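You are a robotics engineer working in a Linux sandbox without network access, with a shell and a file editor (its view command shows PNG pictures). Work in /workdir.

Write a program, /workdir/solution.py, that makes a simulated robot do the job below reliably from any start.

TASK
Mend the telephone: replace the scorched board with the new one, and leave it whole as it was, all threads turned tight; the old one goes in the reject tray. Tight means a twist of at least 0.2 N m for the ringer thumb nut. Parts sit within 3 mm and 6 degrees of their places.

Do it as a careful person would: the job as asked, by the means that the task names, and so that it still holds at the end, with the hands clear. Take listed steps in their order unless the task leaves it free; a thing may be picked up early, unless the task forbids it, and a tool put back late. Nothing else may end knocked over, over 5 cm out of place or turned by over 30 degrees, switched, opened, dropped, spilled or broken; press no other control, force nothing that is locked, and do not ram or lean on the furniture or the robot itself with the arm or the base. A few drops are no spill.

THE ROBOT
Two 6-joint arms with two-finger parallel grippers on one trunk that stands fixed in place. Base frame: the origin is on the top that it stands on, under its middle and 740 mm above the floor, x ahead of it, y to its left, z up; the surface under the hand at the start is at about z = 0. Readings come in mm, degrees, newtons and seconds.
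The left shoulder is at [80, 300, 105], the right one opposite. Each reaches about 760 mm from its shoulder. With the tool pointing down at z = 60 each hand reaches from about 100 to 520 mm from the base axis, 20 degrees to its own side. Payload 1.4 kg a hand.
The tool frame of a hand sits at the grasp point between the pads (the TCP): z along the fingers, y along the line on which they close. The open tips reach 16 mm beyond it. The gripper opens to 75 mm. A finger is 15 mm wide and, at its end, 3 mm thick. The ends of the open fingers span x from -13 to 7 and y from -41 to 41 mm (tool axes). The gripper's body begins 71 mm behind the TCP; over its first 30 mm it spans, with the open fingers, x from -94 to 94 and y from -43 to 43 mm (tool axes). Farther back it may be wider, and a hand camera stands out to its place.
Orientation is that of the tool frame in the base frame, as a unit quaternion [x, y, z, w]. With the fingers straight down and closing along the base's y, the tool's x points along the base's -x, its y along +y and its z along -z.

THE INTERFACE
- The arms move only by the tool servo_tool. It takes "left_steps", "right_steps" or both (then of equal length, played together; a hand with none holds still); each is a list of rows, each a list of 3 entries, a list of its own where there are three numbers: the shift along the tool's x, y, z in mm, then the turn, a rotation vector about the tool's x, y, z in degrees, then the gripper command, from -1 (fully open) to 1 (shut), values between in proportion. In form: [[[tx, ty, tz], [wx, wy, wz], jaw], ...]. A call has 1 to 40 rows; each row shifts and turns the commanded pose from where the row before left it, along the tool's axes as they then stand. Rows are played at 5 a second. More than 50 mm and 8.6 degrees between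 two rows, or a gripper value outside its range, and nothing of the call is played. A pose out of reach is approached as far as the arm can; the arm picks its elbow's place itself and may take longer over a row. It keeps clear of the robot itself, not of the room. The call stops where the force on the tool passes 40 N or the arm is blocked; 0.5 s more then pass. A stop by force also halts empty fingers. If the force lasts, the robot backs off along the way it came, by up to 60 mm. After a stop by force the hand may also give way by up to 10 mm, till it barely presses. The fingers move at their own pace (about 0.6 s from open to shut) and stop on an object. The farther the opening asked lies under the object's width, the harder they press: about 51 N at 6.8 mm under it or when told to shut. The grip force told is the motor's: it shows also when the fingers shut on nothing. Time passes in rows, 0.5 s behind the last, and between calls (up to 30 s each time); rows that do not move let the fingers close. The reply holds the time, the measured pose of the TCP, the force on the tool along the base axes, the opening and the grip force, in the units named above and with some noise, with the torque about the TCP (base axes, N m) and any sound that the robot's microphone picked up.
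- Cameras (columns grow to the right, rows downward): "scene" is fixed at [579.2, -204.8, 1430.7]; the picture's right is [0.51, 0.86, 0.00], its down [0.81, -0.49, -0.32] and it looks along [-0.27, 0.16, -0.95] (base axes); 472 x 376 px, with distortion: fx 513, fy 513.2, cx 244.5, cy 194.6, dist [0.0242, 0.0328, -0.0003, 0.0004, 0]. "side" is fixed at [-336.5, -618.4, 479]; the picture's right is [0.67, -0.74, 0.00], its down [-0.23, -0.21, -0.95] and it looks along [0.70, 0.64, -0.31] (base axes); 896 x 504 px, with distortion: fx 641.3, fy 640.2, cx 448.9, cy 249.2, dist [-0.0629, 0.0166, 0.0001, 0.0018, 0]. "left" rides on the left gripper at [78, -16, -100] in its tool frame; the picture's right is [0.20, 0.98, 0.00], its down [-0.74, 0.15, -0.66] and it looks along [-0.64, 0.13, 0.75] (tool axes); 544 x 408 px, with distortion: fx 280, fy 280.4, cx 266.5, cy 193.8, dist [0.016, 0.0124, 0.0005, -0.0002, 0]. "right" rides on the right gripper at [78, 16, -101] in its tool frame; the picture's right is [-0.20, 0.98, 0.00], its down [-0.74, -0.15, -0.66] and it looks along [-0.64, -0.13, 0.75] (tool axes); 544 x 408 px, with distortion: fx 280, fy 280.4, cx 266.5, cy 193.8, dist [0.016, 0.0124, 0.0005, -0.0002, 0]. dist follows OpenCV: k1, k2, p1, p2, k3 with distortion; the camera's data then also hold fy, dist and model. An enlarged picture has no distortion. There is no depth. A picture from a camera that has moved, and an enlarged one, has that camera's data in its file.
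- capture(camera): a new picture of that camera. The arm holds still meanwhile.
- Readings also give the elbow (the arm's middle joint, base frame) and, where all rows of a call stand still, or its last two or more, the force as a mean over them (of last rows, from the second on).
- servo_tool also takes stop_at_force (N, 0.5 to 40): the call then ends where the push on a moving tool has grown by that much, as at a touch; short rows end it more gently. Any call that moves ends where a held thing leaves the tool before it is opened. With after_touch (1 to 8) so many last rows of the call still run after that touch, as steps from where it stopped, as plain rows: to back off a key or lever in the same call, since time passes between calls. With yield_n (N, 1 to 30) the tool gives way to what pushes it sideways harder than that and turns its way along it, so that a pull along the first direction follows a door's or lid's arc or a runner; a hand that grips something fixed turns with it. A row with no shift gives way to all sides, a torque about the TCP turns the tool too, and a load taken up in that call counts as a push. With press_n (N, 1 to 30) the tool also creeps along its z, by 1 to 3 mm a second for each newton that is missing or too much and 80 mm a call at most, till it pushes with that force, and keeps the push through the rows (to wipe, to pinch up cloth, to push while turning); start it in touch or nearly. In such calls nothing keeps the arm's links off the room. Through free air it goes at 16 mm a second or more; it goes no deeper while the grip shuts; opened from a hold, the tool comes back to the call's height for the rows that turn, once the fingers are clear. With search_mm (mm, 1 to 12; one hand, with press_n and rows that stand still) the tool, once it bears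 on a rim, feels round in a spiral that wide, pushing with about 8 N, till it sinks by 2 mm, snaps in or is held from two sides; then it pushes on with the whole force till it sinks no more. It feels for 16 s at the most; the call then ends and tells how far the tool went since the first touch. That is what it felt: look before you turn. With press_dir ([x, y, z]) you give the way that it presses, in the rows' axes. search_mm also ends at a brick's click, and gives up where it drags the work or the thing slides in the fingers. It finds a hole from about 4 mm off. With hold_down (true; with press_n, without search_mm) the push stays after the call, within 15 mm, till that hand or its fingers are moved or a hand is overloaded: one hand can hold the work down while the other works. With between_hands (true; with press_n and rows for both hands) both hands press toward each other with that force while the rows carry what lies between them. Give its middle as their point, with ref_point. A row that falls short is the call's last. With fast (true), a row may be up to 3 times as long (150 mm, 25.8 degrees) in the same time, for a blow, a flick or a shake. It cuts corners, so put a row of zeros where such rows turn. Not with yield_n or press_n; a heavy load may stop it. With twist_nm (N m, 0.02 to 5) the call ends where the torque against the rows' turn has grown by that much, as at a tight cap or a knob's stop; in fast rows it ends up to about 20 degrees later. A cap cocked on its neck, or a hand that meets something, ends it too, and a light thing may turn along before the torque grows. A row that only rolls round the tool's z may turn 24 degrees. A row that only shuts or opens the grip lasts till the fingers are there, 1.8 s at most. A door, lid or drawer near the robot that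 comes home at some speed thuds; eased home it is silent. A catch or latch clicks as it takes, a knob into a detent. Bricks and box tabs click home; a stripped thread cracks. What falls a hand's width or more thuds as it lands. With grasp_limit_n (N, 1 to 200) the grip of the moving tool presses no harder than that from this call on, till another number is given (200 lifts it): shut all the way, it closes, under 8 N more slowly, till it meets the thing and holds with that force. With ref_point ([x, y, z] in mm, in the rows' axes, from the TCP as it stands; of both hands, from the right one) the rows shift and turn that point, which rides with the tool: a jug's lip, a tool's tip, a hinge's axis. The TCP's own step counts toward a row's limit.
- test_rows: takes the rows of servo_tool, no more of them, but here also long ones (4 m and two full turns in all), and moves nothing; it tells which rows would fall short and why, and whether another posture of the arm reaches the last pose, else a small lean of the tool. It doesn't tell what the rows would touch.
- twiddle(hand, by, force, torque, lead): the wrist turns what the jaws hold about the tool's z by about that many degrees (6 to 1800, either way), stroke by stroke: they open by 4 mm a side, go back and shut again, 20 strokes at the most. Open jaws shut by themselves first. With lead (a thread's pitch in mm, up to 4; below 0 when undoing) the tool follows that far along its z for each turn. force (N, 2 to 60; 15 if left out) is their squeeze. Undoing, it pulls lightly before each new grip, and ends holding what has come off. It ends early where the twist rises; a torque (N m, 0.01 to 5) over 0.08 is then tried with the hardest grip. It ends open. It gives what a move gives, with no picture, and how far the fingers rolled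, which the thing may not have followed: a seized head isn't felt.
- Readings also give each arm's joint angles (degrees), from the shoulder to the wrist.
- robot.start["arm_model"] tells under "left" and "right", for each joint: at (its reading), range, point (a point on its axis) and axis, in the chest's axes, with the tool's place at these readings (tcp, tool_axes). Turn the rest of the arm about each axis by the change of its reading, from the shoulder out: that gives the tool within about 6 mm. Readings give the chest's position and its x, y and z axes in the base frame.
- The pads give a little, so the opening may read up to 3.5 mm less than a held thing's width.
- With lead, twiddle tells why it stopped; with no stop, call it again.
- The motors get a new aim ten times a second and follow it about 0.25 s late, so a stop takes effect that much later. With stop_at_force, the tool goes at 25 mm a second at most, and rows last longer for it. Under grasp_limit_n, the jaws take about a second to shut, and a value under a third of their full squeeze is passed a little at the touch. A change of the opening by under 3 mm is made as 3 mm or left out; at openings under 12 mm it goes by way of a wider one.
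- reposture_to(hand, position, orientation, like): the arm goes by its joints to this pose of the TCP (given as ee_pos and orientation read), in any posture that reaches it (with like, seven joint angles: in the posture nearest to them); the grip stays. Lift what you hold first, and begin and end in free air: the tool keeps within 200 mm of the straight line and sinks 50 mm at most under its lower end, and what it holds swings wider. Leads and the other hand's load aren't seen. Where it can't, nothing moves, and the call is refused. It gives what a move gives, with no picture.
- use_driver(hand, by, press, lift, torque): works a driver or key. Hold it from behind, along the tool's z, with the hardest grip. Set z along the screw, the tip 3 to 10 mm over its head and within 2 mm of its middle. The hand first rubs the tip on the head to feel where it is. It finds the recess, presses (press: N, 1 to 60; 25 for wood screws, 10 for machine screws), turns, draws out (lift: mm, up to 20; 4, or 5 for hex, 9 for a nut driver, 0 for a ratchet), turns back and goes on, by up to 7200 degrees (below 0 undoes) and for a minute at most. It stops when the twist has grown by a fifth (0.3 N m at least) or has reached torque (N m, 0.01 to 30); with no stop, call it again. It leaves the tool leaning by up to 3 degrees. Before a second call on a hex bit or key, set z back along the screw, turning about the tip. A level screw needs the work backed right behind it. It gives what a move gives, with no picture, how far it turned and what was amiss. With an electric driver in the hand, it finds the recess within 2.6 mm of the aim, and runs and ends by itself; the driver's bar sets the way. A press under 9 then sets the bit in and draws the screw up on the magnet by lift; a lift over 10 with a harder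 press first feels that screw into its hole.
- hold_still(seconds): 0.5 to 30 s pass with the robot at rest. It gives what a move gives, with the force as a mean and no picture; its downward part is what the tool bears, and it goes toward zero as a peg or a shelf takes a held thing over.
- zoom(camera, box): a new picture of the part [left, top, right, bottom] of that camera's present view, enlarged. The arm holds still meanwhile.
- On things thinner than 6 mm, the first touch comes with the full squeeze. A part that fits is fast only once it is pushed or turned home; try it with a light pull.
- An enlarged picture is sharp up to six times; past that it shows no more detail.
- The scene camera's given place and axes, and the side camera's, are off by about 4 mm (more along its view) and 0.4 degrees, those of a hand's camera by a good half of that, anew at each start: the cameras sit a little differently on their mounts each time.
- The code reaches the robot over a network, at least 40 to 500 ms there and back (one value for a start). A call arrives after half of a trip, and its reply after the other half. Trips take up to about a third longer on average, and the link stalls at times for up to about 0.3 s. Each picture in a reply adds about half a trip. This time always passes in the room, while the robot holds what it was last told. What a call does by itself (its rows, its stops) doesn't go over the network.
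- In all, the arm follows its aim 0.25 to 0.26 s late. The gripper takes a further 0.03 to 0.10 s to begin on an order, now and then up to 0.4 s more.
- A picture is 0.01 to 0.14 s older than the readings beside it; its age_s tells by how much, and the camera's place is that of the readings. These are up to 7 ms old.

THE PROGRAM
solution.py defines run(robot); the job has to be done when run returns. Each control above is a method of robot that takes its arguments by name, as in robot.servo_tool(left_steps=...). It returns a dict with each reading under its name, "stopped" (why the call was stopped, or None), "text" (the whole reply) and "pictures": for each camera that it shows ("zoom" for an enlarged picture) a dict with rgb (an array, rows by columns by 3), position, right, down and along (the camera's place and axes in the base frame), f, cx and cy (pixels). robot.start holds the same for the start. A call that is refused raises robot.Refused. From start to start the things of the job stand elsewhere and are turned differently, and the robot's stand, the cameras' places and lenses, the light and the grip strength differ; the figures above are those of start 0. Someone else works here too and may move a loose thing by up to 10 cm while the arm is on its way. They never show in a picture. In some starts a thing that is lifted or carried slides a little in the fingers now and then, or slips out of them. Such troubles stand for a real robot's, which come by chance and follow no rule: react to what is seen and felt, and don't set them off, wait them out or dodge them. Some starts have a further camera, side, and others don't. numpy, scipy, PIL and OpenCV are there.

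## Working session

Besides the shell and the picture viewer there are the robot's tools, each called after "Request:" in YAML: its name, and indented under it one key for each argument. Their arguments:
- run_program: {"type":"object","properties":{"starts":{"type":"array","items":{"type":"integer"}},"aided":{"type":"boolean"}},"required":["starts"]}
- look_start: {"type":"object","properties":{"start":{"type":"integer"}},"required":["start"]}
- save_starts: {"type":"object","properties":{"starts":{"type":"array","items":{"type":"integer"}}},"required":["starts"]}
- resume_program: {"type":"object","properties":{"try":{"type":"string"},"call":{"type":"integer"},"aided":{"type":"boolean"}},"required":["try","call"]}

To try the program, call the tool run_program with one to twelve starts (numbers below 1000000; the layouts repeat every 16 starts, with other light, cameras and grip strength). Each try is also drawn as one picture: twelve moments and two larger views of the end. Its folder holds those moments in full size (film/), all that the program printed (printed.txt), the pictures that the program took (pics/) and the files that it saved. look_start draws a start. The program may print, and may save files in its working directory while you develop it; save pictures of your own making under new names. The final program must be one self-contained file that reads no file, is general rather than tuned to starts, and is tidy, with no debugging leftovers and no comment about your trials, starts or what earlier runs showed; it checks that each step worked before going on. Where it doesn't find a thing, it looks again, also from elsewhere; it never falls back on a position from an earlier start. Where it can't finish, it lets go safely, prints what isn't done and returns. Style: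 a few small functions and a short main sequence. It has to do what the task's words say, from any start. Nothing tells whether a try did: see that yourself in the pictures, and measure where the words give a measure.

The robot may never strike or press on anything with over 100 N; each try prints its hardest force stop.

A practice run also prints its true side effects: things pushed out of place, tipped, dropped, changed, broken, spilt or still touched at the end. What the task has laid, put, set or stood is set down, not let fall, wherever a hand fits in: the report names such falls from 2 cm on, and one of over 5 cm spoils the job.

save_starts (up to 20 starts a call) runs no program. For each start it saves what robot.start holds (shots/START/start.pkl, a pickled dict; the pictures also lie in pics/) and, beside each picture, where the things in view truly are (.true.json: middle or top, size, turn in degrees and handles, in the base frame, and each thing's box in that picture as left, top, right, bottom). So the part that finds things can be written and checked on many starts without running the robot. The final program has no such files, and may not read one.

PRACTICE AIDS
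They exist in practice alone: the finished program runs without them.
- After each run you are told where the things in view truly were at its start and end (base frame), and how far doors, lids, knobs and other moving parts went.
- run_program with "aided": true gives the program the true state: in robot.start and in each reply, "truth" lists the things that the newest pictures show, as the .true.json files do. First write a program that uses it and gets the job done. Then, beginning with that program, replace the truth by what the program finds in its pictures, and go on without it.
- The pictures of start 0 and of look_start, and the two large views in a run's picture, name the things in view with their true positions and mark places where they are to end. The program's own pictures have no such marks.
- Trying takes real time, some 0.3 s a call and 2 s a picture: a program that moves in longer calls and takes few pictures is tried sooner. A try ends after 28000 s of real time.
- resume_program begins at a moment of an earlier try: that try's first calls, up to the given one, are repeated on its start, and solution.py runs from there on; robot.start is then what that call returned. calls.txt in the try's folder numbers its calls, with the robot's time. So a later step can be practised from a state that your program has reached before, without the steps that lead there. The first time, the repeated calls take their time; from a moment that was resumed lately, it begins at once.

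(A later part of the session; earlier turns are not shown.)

View /tmp/a.png

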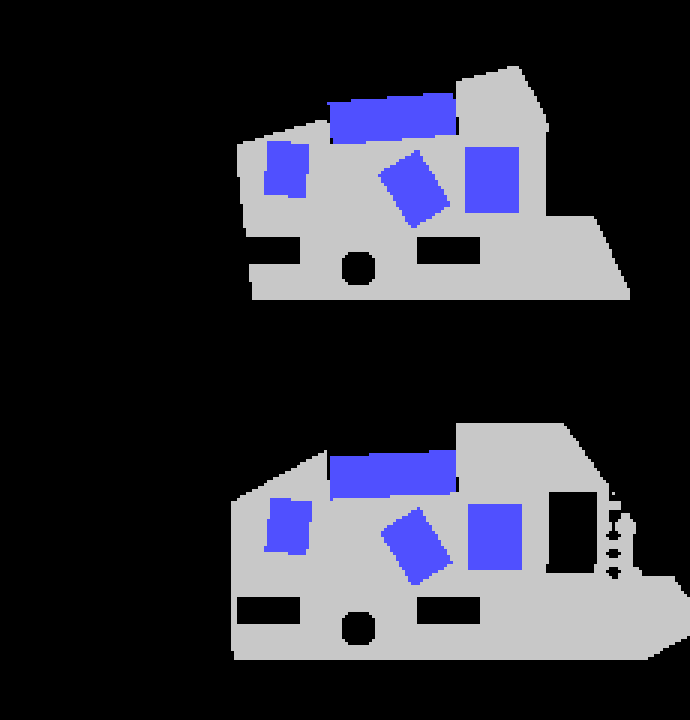

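```bash
cd /workdir; wc -l dev/p*.py; ls dev runs | head -150
```

```text
   337 dev/p1_vision.py
   100 dev/p2_models.py
   225 dev/p3_arm.py
   168 dev/p4_bench.py
   272 dev/p5_plan.py
   607 dev/p6_skills.py
  1709 dev/prog.py
  3418 total
dev:
__pycache__
ba.py
ba2.py
bench0.pkl
bench1.pkl
bench10.pkl
bench11.pkl
bench12.pkl
bench13.pkl
bench14.pkl
bench15.pkl
bench2.pkl
bench3.pkl
bench4.pkl
bench5.pkl
bench6.pkl
bench7.pkl
bench8.pkl
bench9.pkl
big.py
build.sh
dv.py
e1.py
ed.py
h.py
lg.sh
models.py
mont.py
p1_vision.py
p2_models.py
p3_arm.py
p4_bench.py
p5_plan.py
p6_skills.py
params.json
prog.py
res.sh
t1.py
t10.py
t11.py
t12.py
t13.py
t14.py
t15.py
t16.py
t17.py
t18.py
t19.py
t2.py
t20.py
t21.py
t22.py
t23.py
t24.py
t25.py
t26.py
t27.py
t28.py
t29.py
t3.py
t30.py
t31.py
t4.py
t40.py
t41.py
t42.py
t43.py
t44.py
t45.py
t46.py
t5.py
t6.py
t7.py
t8.py
t9.py
tp.py
tp.sh
ts.py
vis.py
wrap.py

runs:
002_start3
003_start0
004_start0
005_start0
006_start0
007_start0
008_start0
009_start0
010_start0
011_start0
012_start0
013_start0
014_start0
015_start0
016_start0
016_start1
016_start10
016_start15
016_start2
017_start0
017_start1
017_start2
017_start3
017_start4
017_start5
017_start6
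017_start7
018_start10
018_start11
018_start12
018_start13
018_start14
018_start15
018_start8
018_start9
019_start0
020_start0
020_start21
021_start0
022_start0
022_start3
023_start0
024_start0
025_start0
026_start0
027_start0
028_start0
029_start0
030_start0
031_start0
032_start0
032_start1
032_start11
032_start13
032_start2
032_start4
032_start5
032_start7
033_start0
034_start1
034_start10
034_start12
034_start13
034_start14
034_start2
034_start3
034_start4
```

```bash
cd /workdir; cat dev/p1_vision.py dev/p2_models.py
```

```text
"""Mend the telephone: take it apart, swap the scorched board for the new one, and put it together again.

Things are found by matching solid models to pictures: roughly in the scene camera, exactly in a hand's camera.
Every close look also corrects the model of that arm, whose readings are some millimetres and degrees off.
Poses are 4x4 matrices in the base frame; lengths are in mm and angles in degrees.
"""
from collections import namedtuple
from copy import copy
from itertools import product

import cv2
import numpy as np
from numpy.linalg import inv, norm
from scipy.spatial import ConvexHull
from scipy.spatial.transform import Rotation


class Trouble(Exception):
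    """A step did not work."""


class Lost(Trouble):
    """A thing is not where it was thought to be."""

    def __init__(self, name):
        super().__init__(f"the {name} is not to be seen")
        self.name = name


# ---------------------------------------------------------------- poses

def spin(axis, angle):
    """The turn, or a stack of turns, about a coordinate axis."""
    c, s = np.cos(np.radians(angle)), np.sin(np.radians(angle))
    i, j = (axis + 1) % 3, (axis + 2) % 3
    M = np.zeros(np.shape(angle) + (4, 4))
    M[..., axis, axis] = M[..., 3, 3] = 1
    M[..., i, i], M[..., j, j], M[..., j, i], M[..., i, j] = c, c, s, -s
    return M


def frame(point=(0, 0, 0), yaw=0.0):
    M = spin(2, yaw + np.zeros(np.shape(point)[:-1]))
    M[..., :3, 3] = point
    return M


def tool(point, heading, tilt):
    """A hand pointing down, its camera on the side away from the heading, its tips leaning toward the heading."""
    return frame(point, heading) @ spin(1, 180 - tilt)


def raised(M, height):
    return frame(np.multiply.outer(height, (0, 0, 1.0))) @ M


def motion(x):
    """The pose for a shift and a rotation vector, or a stack of them."""
    x = np.array(x, float)
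    M = frame(x[..., :3])
    M[..., :3, :3] = Rotation.from_rotvec(x[..., 3:], degrees=True).as_matrix()
    return M


def change(A, B):
    """The shift and rotation vector from pose A to pose B, along A's axes."""
    M = inv(A) @ B
    return np.r_[M[:3, 3], Rotation.from_matrix(M[:3, :3]).as_rotvec(degrees=True)]


def nudged(M, x):
    """A pose shifted, and turned about its own origin, along the base axes."""
    return frame(M[:3, 3]) @ motion(x) @ frame(-M[:3, 3]) @ M


def nudge_between(A, B):
    return change(frame(A[:3, 3]), B @ inv(A) @ frame(A[:3, 3]))


def has_moved(before, after, mm, degrees):
    way = change(before, after)
    return norm(way[:3]) > mm or norm(way[3:]) > degrees


def is_at(M, wanted, mm):
    """Whether a pose is within so much of the wanted one over the table, with more play in height."""
    return norm((M - wanted)[:3, 3] * (1, 1, 0.4)) < mm and not has_moved(M, wanted, np.inf, 0.4 + mm / 2)


def put(M, points):
    return np.asarray(points, float) @ np.swapaxes(M[..., :3, :3], -1, -2) + (M[..., None, :3, 3] if np.ndim(points) > 1 else M[..., :3, 3])


def yaw_of(M):
    return np.degrees(np.arctan2(M[1, 0], M[0, 0]))


def lean_of(M):
    return np.degrees(np.arccos(np.clip(M[2, 2], -1, 1)))


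def level(M, height):
    return frame((M[0, 3], M[1, 3], height), yaw_of(M))


def spread(mm, degrees, about=None):
    """Covariance of a pose that may be off by so much along the axes of the pose about, and round its origin."""
    lever = np.eye(6)
    if about is not None:
        lever[:3, :3] = lever[3:, 3:] = about[:3, :3]
        lever[:3, 3:] = np.radians(np.cross(about[:3, 3], about[:3, :3].T).T)
    return lever @ np.diag(np.r_[np.broadcast_to(mm, 3), np.broadcast_to(degrees, 3)] ** 2.0) @ lever.T


# ---------------------------------------------------------------- matching models to pictures

TABLE_COLOUR = (120, 155, 190)
OPPONENT = np.array([[0.2, 0.2, 0.2], [1, -1, 0], [0.5, 0.5, -1]], np.float32).T
NO_EDGES, OUTLINE, CREASES, WINDOW = range(4)


def tone(rgb):
    """Brightness, red against green and yellow against blue; other light only adds a constant to each."""
    return np.log(np.asarray(rgb, np.float32) + 20) @ OPPONENT


class View:
    """A picture without distortion, with the camera's pose and a mask of where it shows the room."""

    def __init__(self, picture, pose=None):
        self.f, self.centre, self.rgb = picture["f"], np.array([picture["cx"], picture["cy"]]), picture["rgb"]
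        self.clear = np.pad(np.ones(np.subtract(self.rgb.shape[:2], 6), np.uint8), 3)
        if "dist" in picture:
            lens = [np.array([[self.f, 0, picture["cx"]], [0, fy, picture["cy"]], [0, 0, 1]]) for fy in (picture["fy"], self.f)]
            maps = cv2.initUndistortRectifyMap(lens[0], np.array(picture["dist"], float), None, lens[1], self.clear.shape[::-1], cv2.CV_32FC1)
            self.rgb = cv2.remap(self.rgb, *maps, cv2.INTER_CUBIC, borderMode=cv2.BORDER_REPLICATE)
            self.clear &= cv2.remap(self.clear, *maps, cv2.INTER_NEAREST)
        self.pose, self.lit = pose, self.clear.copy()
        if pose is None:
            self.pose = frame(picture["position"])
            self.pose[:3, :3] = Rotation.from_matrix(np.c_[picture["right"], picture["down"], picture["along"]]).as_matrix()

    def pixels(self, points):
        P = put(inv(self.pose), points)
        return (self.f * P[..., :2] / np.maximum(P[..., 2:], 5) + self.centre).astype(np.float32)

    def region(self, points, margin):
        """The mask of the convex body with these corners."""
        hull, mask = cv2.convexHull(self.pixels(points).round().astype(np.int32)), np.zeros_like(self.clear)
        depth = max(put(inv(self.pose), points.mean(0))[2], 50)
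        return cv2.polylines(cv2.fillConvexPoly(mask, hull, 1), [hull], True, 1, max(1, int(2 * margin * self.f / depth)))

    def cover(self, points, margin):
        self.clear &= 1 - self.region(points, margin)

    def shows(self, uv):
        return sample(self.clear, uv, cv2.INTER_NEAREST) > 0


def sample(image, uv, how=cv2.INTER_LINEAR):
    grid = np.asarray(uv, np.float32).reshape(-1, uv.shape[-2], 2)
    return cv2.remap(image, grid, None, how).reshape(uv.shape[:-1] + image.shape[2:])


class Shape:
    """A rigid thing made of convex solids, each given as (corners, colour, which of its edges show)."""

    def __init__(self, solids):
        self.solids, self.tones = solids, tone([colour for _, colour, _ in solids])
        self.points, self.windows = np.vstack([corners for corners, _, _ in solids]), np.array([kind == WINDOW for *_, kind in solids])
        self.low, self.high = self.points.min(0), self.points.max(0)
        steps = [np.linspace(a, b, int((b - a) / 45) + 2) for a, b in zip(self.low, self.high)]
        self.hull = np.array(list(product(steps[0], steps[1], steps[2][[0, -1]])))
        planes, edges = [], []
        for k, (corners, _, kind) in enumerate(solids):
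            hull = ConvexHull(corners)
            normals, ends = hull.equations[:, :3], corners[hull.simplices]
            planes.append(hull.equations[np.unique(hull.equations.round(3), axis=0, return_index=True)[1]])
            for c, beside in enumerate(hull.neighbors.T):
                cos = (normals * normals[beside]).sum(1)
                rows = np.c_[ends[:, c - 1], ends[:, c - 2], normals, normals[beside], (cos < 0.6) & (kind == CREASES), np.full(len(cos), k)]
                edges.append(rows[(beside > np.arange(len(cos))) & (cos < 0.9999) & (kind != NO_EDGES)])
        self.planes, self.edges = np.vstack(planes).astype(np.float32), np.vstack(edges)
        self.first = np.cumsum([0] + [len(p) for p in planes[:-1]])

    def cast(self, eye, points):
        """At what share of the way from the eye to each point each solid is met; inf where it is missed."""
        rate = (points - eye).astype(np.float32) @ self.planes[:, :3].T
        rate[rate == 0] = 1e-9
        share = -(self.planes @ np.r_[eye, 1]).astype(np.float32) / rate
        near = np.maximum.reduceat(np.where(rate < 0, share, -np.inf), self.first, 1)
        far = np.minimum.reduceat(np.where(rate > 0, share, np.inf), self.first, 1)
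        return np.where((near < far) & (near > 0), near, np.inf)


def in_sight(view, points, others):
    """Which points no other thing hides; others holds (shape, pose)."""
    free = np.ones(len(points), bool)
    for shape, M in others:
        met = shape.cast(put(inv(M), view.pose[:3, 3]), put(inv(M), points[free]))
        free[free] = (met.min(1) > 0.997) | shape.windows[met.argmin(1)]
    return free


def outline(view, shape, M, others):
    """Points along the edges of a thing that show in the view, and the edges' directions, in the thing's frame."""
    eye = put(inv(M), view.pose[:3, 3])
    E = shape.edges
    front = [((eye - E[:, :3]) * E[:, k:k + 3]).sum(1) > 0 for k in (6, 9)]
    E = E[(front[0] != front[1]) | (front[0] & (E[:, 12] > 0))]
    along, middle = E[:, 3:6] - E[:, :3], (E[:, :3] + E[:, 3:6]) / 2 - eye
    count = np.minimum(norm(np.cross(along, middle), axis=1) / norm(middle, axis=1) ** 2 * view.f / 4, 400)
    total = np.r_[0, np.cumsum(count)]
    at = np.arange(0.5, max(total[-1], 1))
    k = np.minimum(np.searchsorted(total, at), len(E)) - 1
    P = E[k, :3] + along[k] * ((at - total[k]) / count[k])[:, None]
    keep = view.shows(view.pixels(put(M, P)))
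    P, k = P[keep], k[keep]
    met = shape.cast(eye, P)
    met[np.arange(len(P)), E[k, 13].astype(int)] = np.inf
    keep = (met.min(1) > 1 - 0.4 / norm(P - eye, axis=1)) & in_sight(view, put(M, P), others)
    return P[keep], along[k[keep]] / norm(along[k[keep]], axis=1)[:, None]


def contrast(view, shape, M, P, along):
    """Across each edge point: 1 where it goes from very dark to light, -1 where the other way, else 0."""
    eye = put(inv(M), view.pose[:3, 3])
    across = np.cross(along, P - eye)
    met = np.array([shape.cast(eye, P + side * 0.2 * across / norm(across, axis=1)[:, None]) for side in (-1, 1)])
    before, after = np.where(np.isfinite(met.min(2)), shape.tones[met.argmin(2), 0], tone(TABLE_COLOUR)[0])
    return np.sign(after - before) * (abs(after - before) > 0.5)


def edge_peaks(view, soft, uv, normals, signs, reach):
    """Strength and offset of the picture's edges along a search line through each point."""
    k = np.arange(-reach - 2, reach + 3)
    line = uv[:, None] + k[:, None] * normals[:, None]
    beside = 1.2 * normals[:, None, ::-1] * (1, -1)
    left, middle, right = (sample(soft, line + side * beside) for side in (-1, 0, 1))
    mean = (left + middle + right) / 3
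    rise = mean[:, 2:] - mean[:, :-2]
    slope = norm(rise, axis=2) * (rise.sum(2) * signs[:, None] >= 0)
    before, here, after = slope[:, :-2], slope[:, 1:-1], slope[:, 2:]
    peak = (here > before) & (here >= after) & view.shows(line[:, 2:-2])
    strength = np.maximum(here - norm(left - right, axis=2)[:, 2:-2] / 1.2, 0) / (mean[:, 2:-2].mean(2) + 40) * peak
    return strength / (strength + 0.15), k[2:-2] + peak * 0.5 * (before - after) / np.minimum(before + after - 2 * here, -1e-6)


def fit(view, shape, expected, cov, others=(), start=None, reaches=(12, 6, 3)):
    """Move a thing's model onto the picture's edges. Gives the pose, its covariance and how well the edges agree."""
    soft = cv2.GaussianBlur(view.rgb.astype(np.float32), (0, 0), 0.7)
    M, prior = expected if start is None else start, inv(cov)
    for reach in reaches:
        P, along = outline(view, shape, M, others)
        if len(P) < 20:
            return expected, cov, 0.0
        uv, seen = view.pixels(put(M, P)), inv(view.pose) @ M
        normals = (view.pixels(put(M, P + 0.3 * along)) - uv)[:, ::-1] * (1, -1)
        normals /= norm(normals, axis=1)[:, None] + 1e-9
        strength, offset = edge_peaks(view, soft, uv, normals, contrast(view, shape, M, P, along), reach)
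        C = put(seen, P)
        pull = (np.c_[normals, -(normals * C[:, :2]).sum(1) / C[:, 2]] * view.f / C[:, 2:]) @ seen[:3, :3]
        J, x, off = np.c_[pull, np.radians(np.cross(P, pull))], np.zeros(6), change(expected, M)
        for sigma in np.geomspace(reach * 0.7, max(reach * 0.25, 0.8), 6):
            votes = strength * np.exp(-0.5 * ((offset - (J @ x)[:, None]) / sigma) ** 2)
            weight, wanted = votes.max(1), offset[np.arange(len(P)), votes.argmax(1)]
            H = (J.T * weight) @ J / 4 + prior
            x = np.linalg.solve(H, J.T @ (weight * wanted) / 4 - prior @ off)
        M = M @ motion(x)
    return M, inv(H), float(weight.mean())


def best_fit(view, shape, expected, cov, others, starts):
    return max((fit(view, shape, expected, cov, others, start, (5, 3, 3)) for start in starts), key=lambda match: match[2])


def speckles(view, shape, M, others, count):
    """Points in sight on a thing and on the table round it, with the tones that they should have."""
    eye, rim = put(inv(M), view.pose[:3, 3]), np.r_[np.full(2, 8 + 0.06 * norm(shape.high - shape.low)), 0]
    P = np.random.default_rng(0).uniform(shape.low - rim, shape.high + rim, (count, 3))
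    met = shape.cast(eye, P)
    on = np.isfinite(met.min(1))
    P = put(M, eye + (P - eye) * np.where(on, met.min(1), -eye[2] / np.minimum(P[:, 2] - eye[2], -1))[:, None])
    keep = in_sight(view, P, others)
    return P[keep], np.where(on[:, None], shape.tones[met.argmin(1)], tone(TABLE_COLOUR))[keep]


def blurred(view, M, step):
    """The picture's tones, their squares and its mask, softened for a search in steps of this size near this pose."""
    tones = cv2.GaussianBlur(tone(view.rgb), (0, 0), max(0.8, 0.4 * step * view.f / norm(M[:3, 3] - view.pose[:3, 3])))
    return np.dstack([tones, (tones ** 2).sum(2), np.ones_like(view.clear)]) * view.clear[..., None]


def agreement(view, layers, shape, M, poses, others, count):
    """How well the colours agree, 1 at best, for each of a stack of poses at which a thing looks much as at M."""
    P, wanted = speckles(view, shape, M, others, count)
    if len(P) < 30:
        return np.zeros(len(poses))
    lens = np.array([[view.f, 0, view.centre[0], 0], [0, view.f, view.centre[1], 0], [0, 0, 1, 0]]) @ inv(view.pose) @ poses @ inv(M)
    u, v, depth = np.float32(lens.swapaxes(0, 1)) @ np.float32([*P.T, np.ones(len(P))])
    depth = np.maximum(depth, 5)
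    seen = cv2.remap(layers, u / depth, v / depth, cv2.INTER_NEAREST)
    sums = np.c_[wanted, (wanted ** 2).sum(1), np.ones(len(P), np.float32)].T @ seen
    n, mean_seen, mean_wanted = sums[:, 4, 4] + 1e-3, sums[:, 4, :3], sums[:, :3, 4]
    common = np.trace(sums[:, :3, :3], axis1=1, axis2=2) - (mean_seen * mean_wanted).sum(1) / n
    each = sums[:, 4, 3] + sums[:, 3, 4] - (mean_seen ** 2 + mean_wanted ** 2).sum(1) / n
    return 2 * common / (each + 0.01) * np.minimum(n / len(P) / 0.4, 1)


def scan(view, shape, M, radius, turns, step, others=(), count=400):
    """The best match by colour among poses shifted over the table and turned. Gives its score and pose."""
    grid = np.arange(-(radius // step), radius // step + 1) * step
    shifts = np.stack(np.meshgrid(grid, grid, 0), -1).reshape(-1, 3)
    shifts, layers, best = frame(shifts[norm(shifts, axis=1) <= radius]), blurred(view, M, step), (0.0, M)
    for turned in M @ spin(2, np.array(turns, float)):
        score = agreement(view, layers, shape, turned, shifts @ turned, others, count)
        if score.max() > best[0]:
            best = (float(score.max()), shifts[score.argmax()] @ turned)
    return best


def home_in(view, shape, M, cov, others):
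    """The best match by colour among poses drawn at random round this one, then again and again round the best of them."""
    chance = np.random.default_rng(0)
    for step in (14, 10, 7, 5, 3):
        draws = chance.multivariate_normal(np.zeros(6), 2.5 * cov, 1200)
        score = agreement(view, blurred(view, M, step), shape, M, M @ motion(draws), others, 400)
        best = draws[np.argsort(-score)[:30]]
        M, cov = M @ motion(best[:6].mean(0)), np.cov(best.T)
    return M


def support(view, shape, match, others):
    """How strongly a picture speaks for a match, by the edges, their number and the colours; over 1 it can be trusted."""
    M, _, edges = match
    colour = scan(view, shape, M, 0, [0], 2, others)[0]
    return (edges > 0.22) * (edges - 0.1) * len(outline(view, shape, M, others)[0]) ** 0.5 * (0.3 + colour) / 1.3
# ---------------------------------------------------------------- the things
# Each has its origin in the middle of its underside. The telephone's x runs along the handset, its y to the rear.

CREAM, DARK, STEEL, WHITE = (190, 175, 135), (50, 50, 54), (160, 160, 165), (205, 203, 198)


def rect(width, depth, z, x=0, y=0, corner=0):
    sx, sy = np.array([1, -1, -1, 1]), np.array([1, 1, -1, -1])
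    return np.vstack([np.c_[x + sx * (width / 2 - corner * (1 - np.cos(a))), y + sy * (depth / 2 - corner * (1 - np.sin(a))), np.full(4, z)]
                      for a in np.linspace(0, np.pi / 2, 4 if corner else 1)])


def box(width, depth, low, high, x=0, y=0, corner=0):
    return np.vstack([rect(width, depth, z, x, y, corner) for z in (low, high)])


def lathe(profile, x=0, y=0, sides=20):
    a = np.arange(sides) * 2 * np.pi / sides
    return np.vstack([np.c_[x + r * np.cos(a), y + r * np.sin(a), np.full(sides, z)] for r, z in profile])


def base_solids():
    solids = [(box(156, 216, 0, 11.5, corner=10), DARK, NO_EDGES), (box(156, 216, 11.5, 12, corner=10), DARK, OUTLINE),
              (np.vstack([rect(148.4, 208.4, 12, corner=5), rect(146, 206, 16, corner=5)]), STEEL, OUTLINE)]
    for x, y in product((-52, 52), (-50, 62)):
        solids += [(lathe([(6.9, 16), (6.9, 18)], x, y, 16), STEEL, CREASES), (lathe([(3, 18), (3, 30), (1.8, 32)], x, y, 12), STEEL, OUTLINE)]
    return solids


def board_solids(transformer):
    solids = [(box(124, 160, 0, 2), (45, 110, 55)), (box(27.7, 21.5, 2, 23.7, 0, 7.8), transformer),
              (lathe([(5, 2), (5, 11.9)], 48, 12.7, 12), DARK), (box(17.7, 7, 2, 4.6, 47, -13.8), DARK)]
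    solids += [(lathe([(5, 2), (5, 11.5)], -48, y, 12), (30, 55, 120)) for y in (-1.3, 16.7)]
    solids += [(lathe([(7, 2), (7, 2.1)], x, y, 16), WHITE) for x in (-52, 52) for y in (-55, 57)]
    return [(corners, colour, OUTLINE) for corners, colour in solids]


def ringer_solids():
    bells = [(lathe([(20, 5), (20.5, 13.3), (17.4, 19.9), (4, 23)], x), (165, 130, 45), OUTLINE) for x in (-22.4, 22.4)]
    coil = lathe([(4.9, -10.6), (4.9, 10.6)], 8, -17, 12)[:, ::-1]
    return [(box(122, 44, 0, 3), STEEL, OUTLINE), (coil, (160, 75, 35), OUTLINE)] + bells


def nut_solids():
    return [(lathe([(12, 25), (12, 35)]), DARK, OUTLINE), (lathe([(6.7, 0), (6.7, 25)]), DARK, OUTLINE),
            (lathe([(3.1, 34.9), (3.1, 35.1)], sides=12), (10, 10, 10), OUTLINE)]


def keypad_solids():
    face = frame((0, 0, 31.1)) @ spin(0, 12)
    keys = [(put(face, box(11.7, 11.7, 0, 4.3, 17 * i, 17.3 * j - 0.3)), WHITE, OUTLINE) for i in (-1, 0, 1) for j in (-1.5, -0.5, 0.5, 1.5)]
    return [(np.vstack([rect(55.2, 72.4, 0), put(face, rect(55.2, 74, 0))]), DARK, OUTLINE), (box(122, 21, 0, 2.6), STEEL, OUTLINE)] + keys


def housing_solids():
    def roof(corners):
        return corners + np.outer(np.minimum(54.8, 51 + 0.214 * corners[:, 1]), (0, 0, 1))

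    eaves = np.vstack([rect(156, 216, -4.3, corner=9), rect(156, 0, -4.3, y=18), rect(147, 207, 0, corner=6), rect(147, 0, 0, y=18)])
    solids = [(np.vstack([rect(156, 216, 0, corner=9), roof(eaves)]), CREAM, OUTLINE), (roof(box(59.2, 77.2, 0, 0.2, y=-50.2)), (75, 80, 90), WINDOW),
              (roof(box(50, 10.7, 0, 0.2, y=2)), WHITE, OUTLINE), (box(72, 21.3, 54.8, 81.2, y=52), CREAM, CREASES)]
    for x in (-36.1, 36.1):
        solids.append((np.vstack([rect(13.3, 66.4, 54.8, x, 52), rect(13.3, 54.7, 84, x, 52)]), CREAM, CREASES))
        solids += [(np.vstack([rect(13.3, 7.7, 84, x, 52 + s * 23.5), rect(13.3, 3.7, 99, x, 52 + s * 25)]), CREAM, CREASES) for s in (-1, 1)]
    return solids


def handset_solids():
    ring = lathe([(1, 0)], sides=16)
    ring = np.sign(ring) * abs(ring) ** 0.6
    handle = np.vstack([np.c_[np.full(16, x), 17.2 * ring[:, 0], (top + 26 + (top - 26) * ring[:, 1]) / 2]
                        for x, top in ((-74, 44.4), (-45, 47.5), (45, 47.5), (74, 44.4))])
    return [(handle, CREAM, OUTLINE)] + [(lathe([(28, 0), (28, 11), (25.8, 26.5), (16, 38.9)], x, sides=24), CREAM, OUTLINE) for x in (-79, 79)]


def finger_solids(opening):
    """The fingers' tips and shanks in the tool frame."""
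    sections = [(15, -6.2, 3.9, 2.6), (-8.3, -24.6, 2.8, 9.1), (-64, -66, 8, 31)]
    rings = [np.array([(x, opening / 2 + y, z) for x, y in ((front, 0), (back, 0), (back, thick), (front, min(thick, 8)))])
             for z, front, back, thick in sections]
    return [(np.vstack(rings[k:k + 2]) * (1, side, 1), DARK, OUTLINE) for k in (0, 1) for side in (-1, 1)]


SHEET = frame((0, -96, 0)) @ spin(0, -28)
NUTS = ("left nut", "right nut")
SHAPES = {name: Shape(solids) for name, solids in {
    "base": base_solids(), "scorched board": board_solids((40, 36, 34)) + [(lathe([(34, 2), (34, 2.1)], 0, 5, 12), (55, 48, 42), NO_EDGES)],
    "new board": board_solids((190, 145, 30)), "ringer": ringer_solids(), "left nut": nut_solids(), "right nut": nut_solids(),
    "keypad": keypad_solids(), "housing": housing_solids(), "handset": handset_solids(),
    "pad": [(box(140, 180, 0, 8, corner=4), (185, 115, 130), OUTLINE)], "tray": [(box(180, 220, 0, 32, corner=12), (170, 45, 40), OUTLINE)],
    "leaflet": [(put(SHEET, box(420, 3, 0, 300)), (200, 198, 188), OUTLINE)]}.items()}
SEATS = {"scorched board": (0, 5, 18), "new board": (0, 5, 18), "ringer": (0, 62, 20), "left nut": (-52, 62, 23), "right nut": (52, 62, 23),
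         "keypad": (0, -50, 20), "housing": (0, 0, 12), "handset": (0, 52, 71)}


def joined(parts):
    """One shape from several things, given as {name: pose in the new shape's frame}."""
    return Shape([(put(M, corners), colour, kind) for name, M in parts.items() for corners, colour, kind in SHAPES[name].solids])
```

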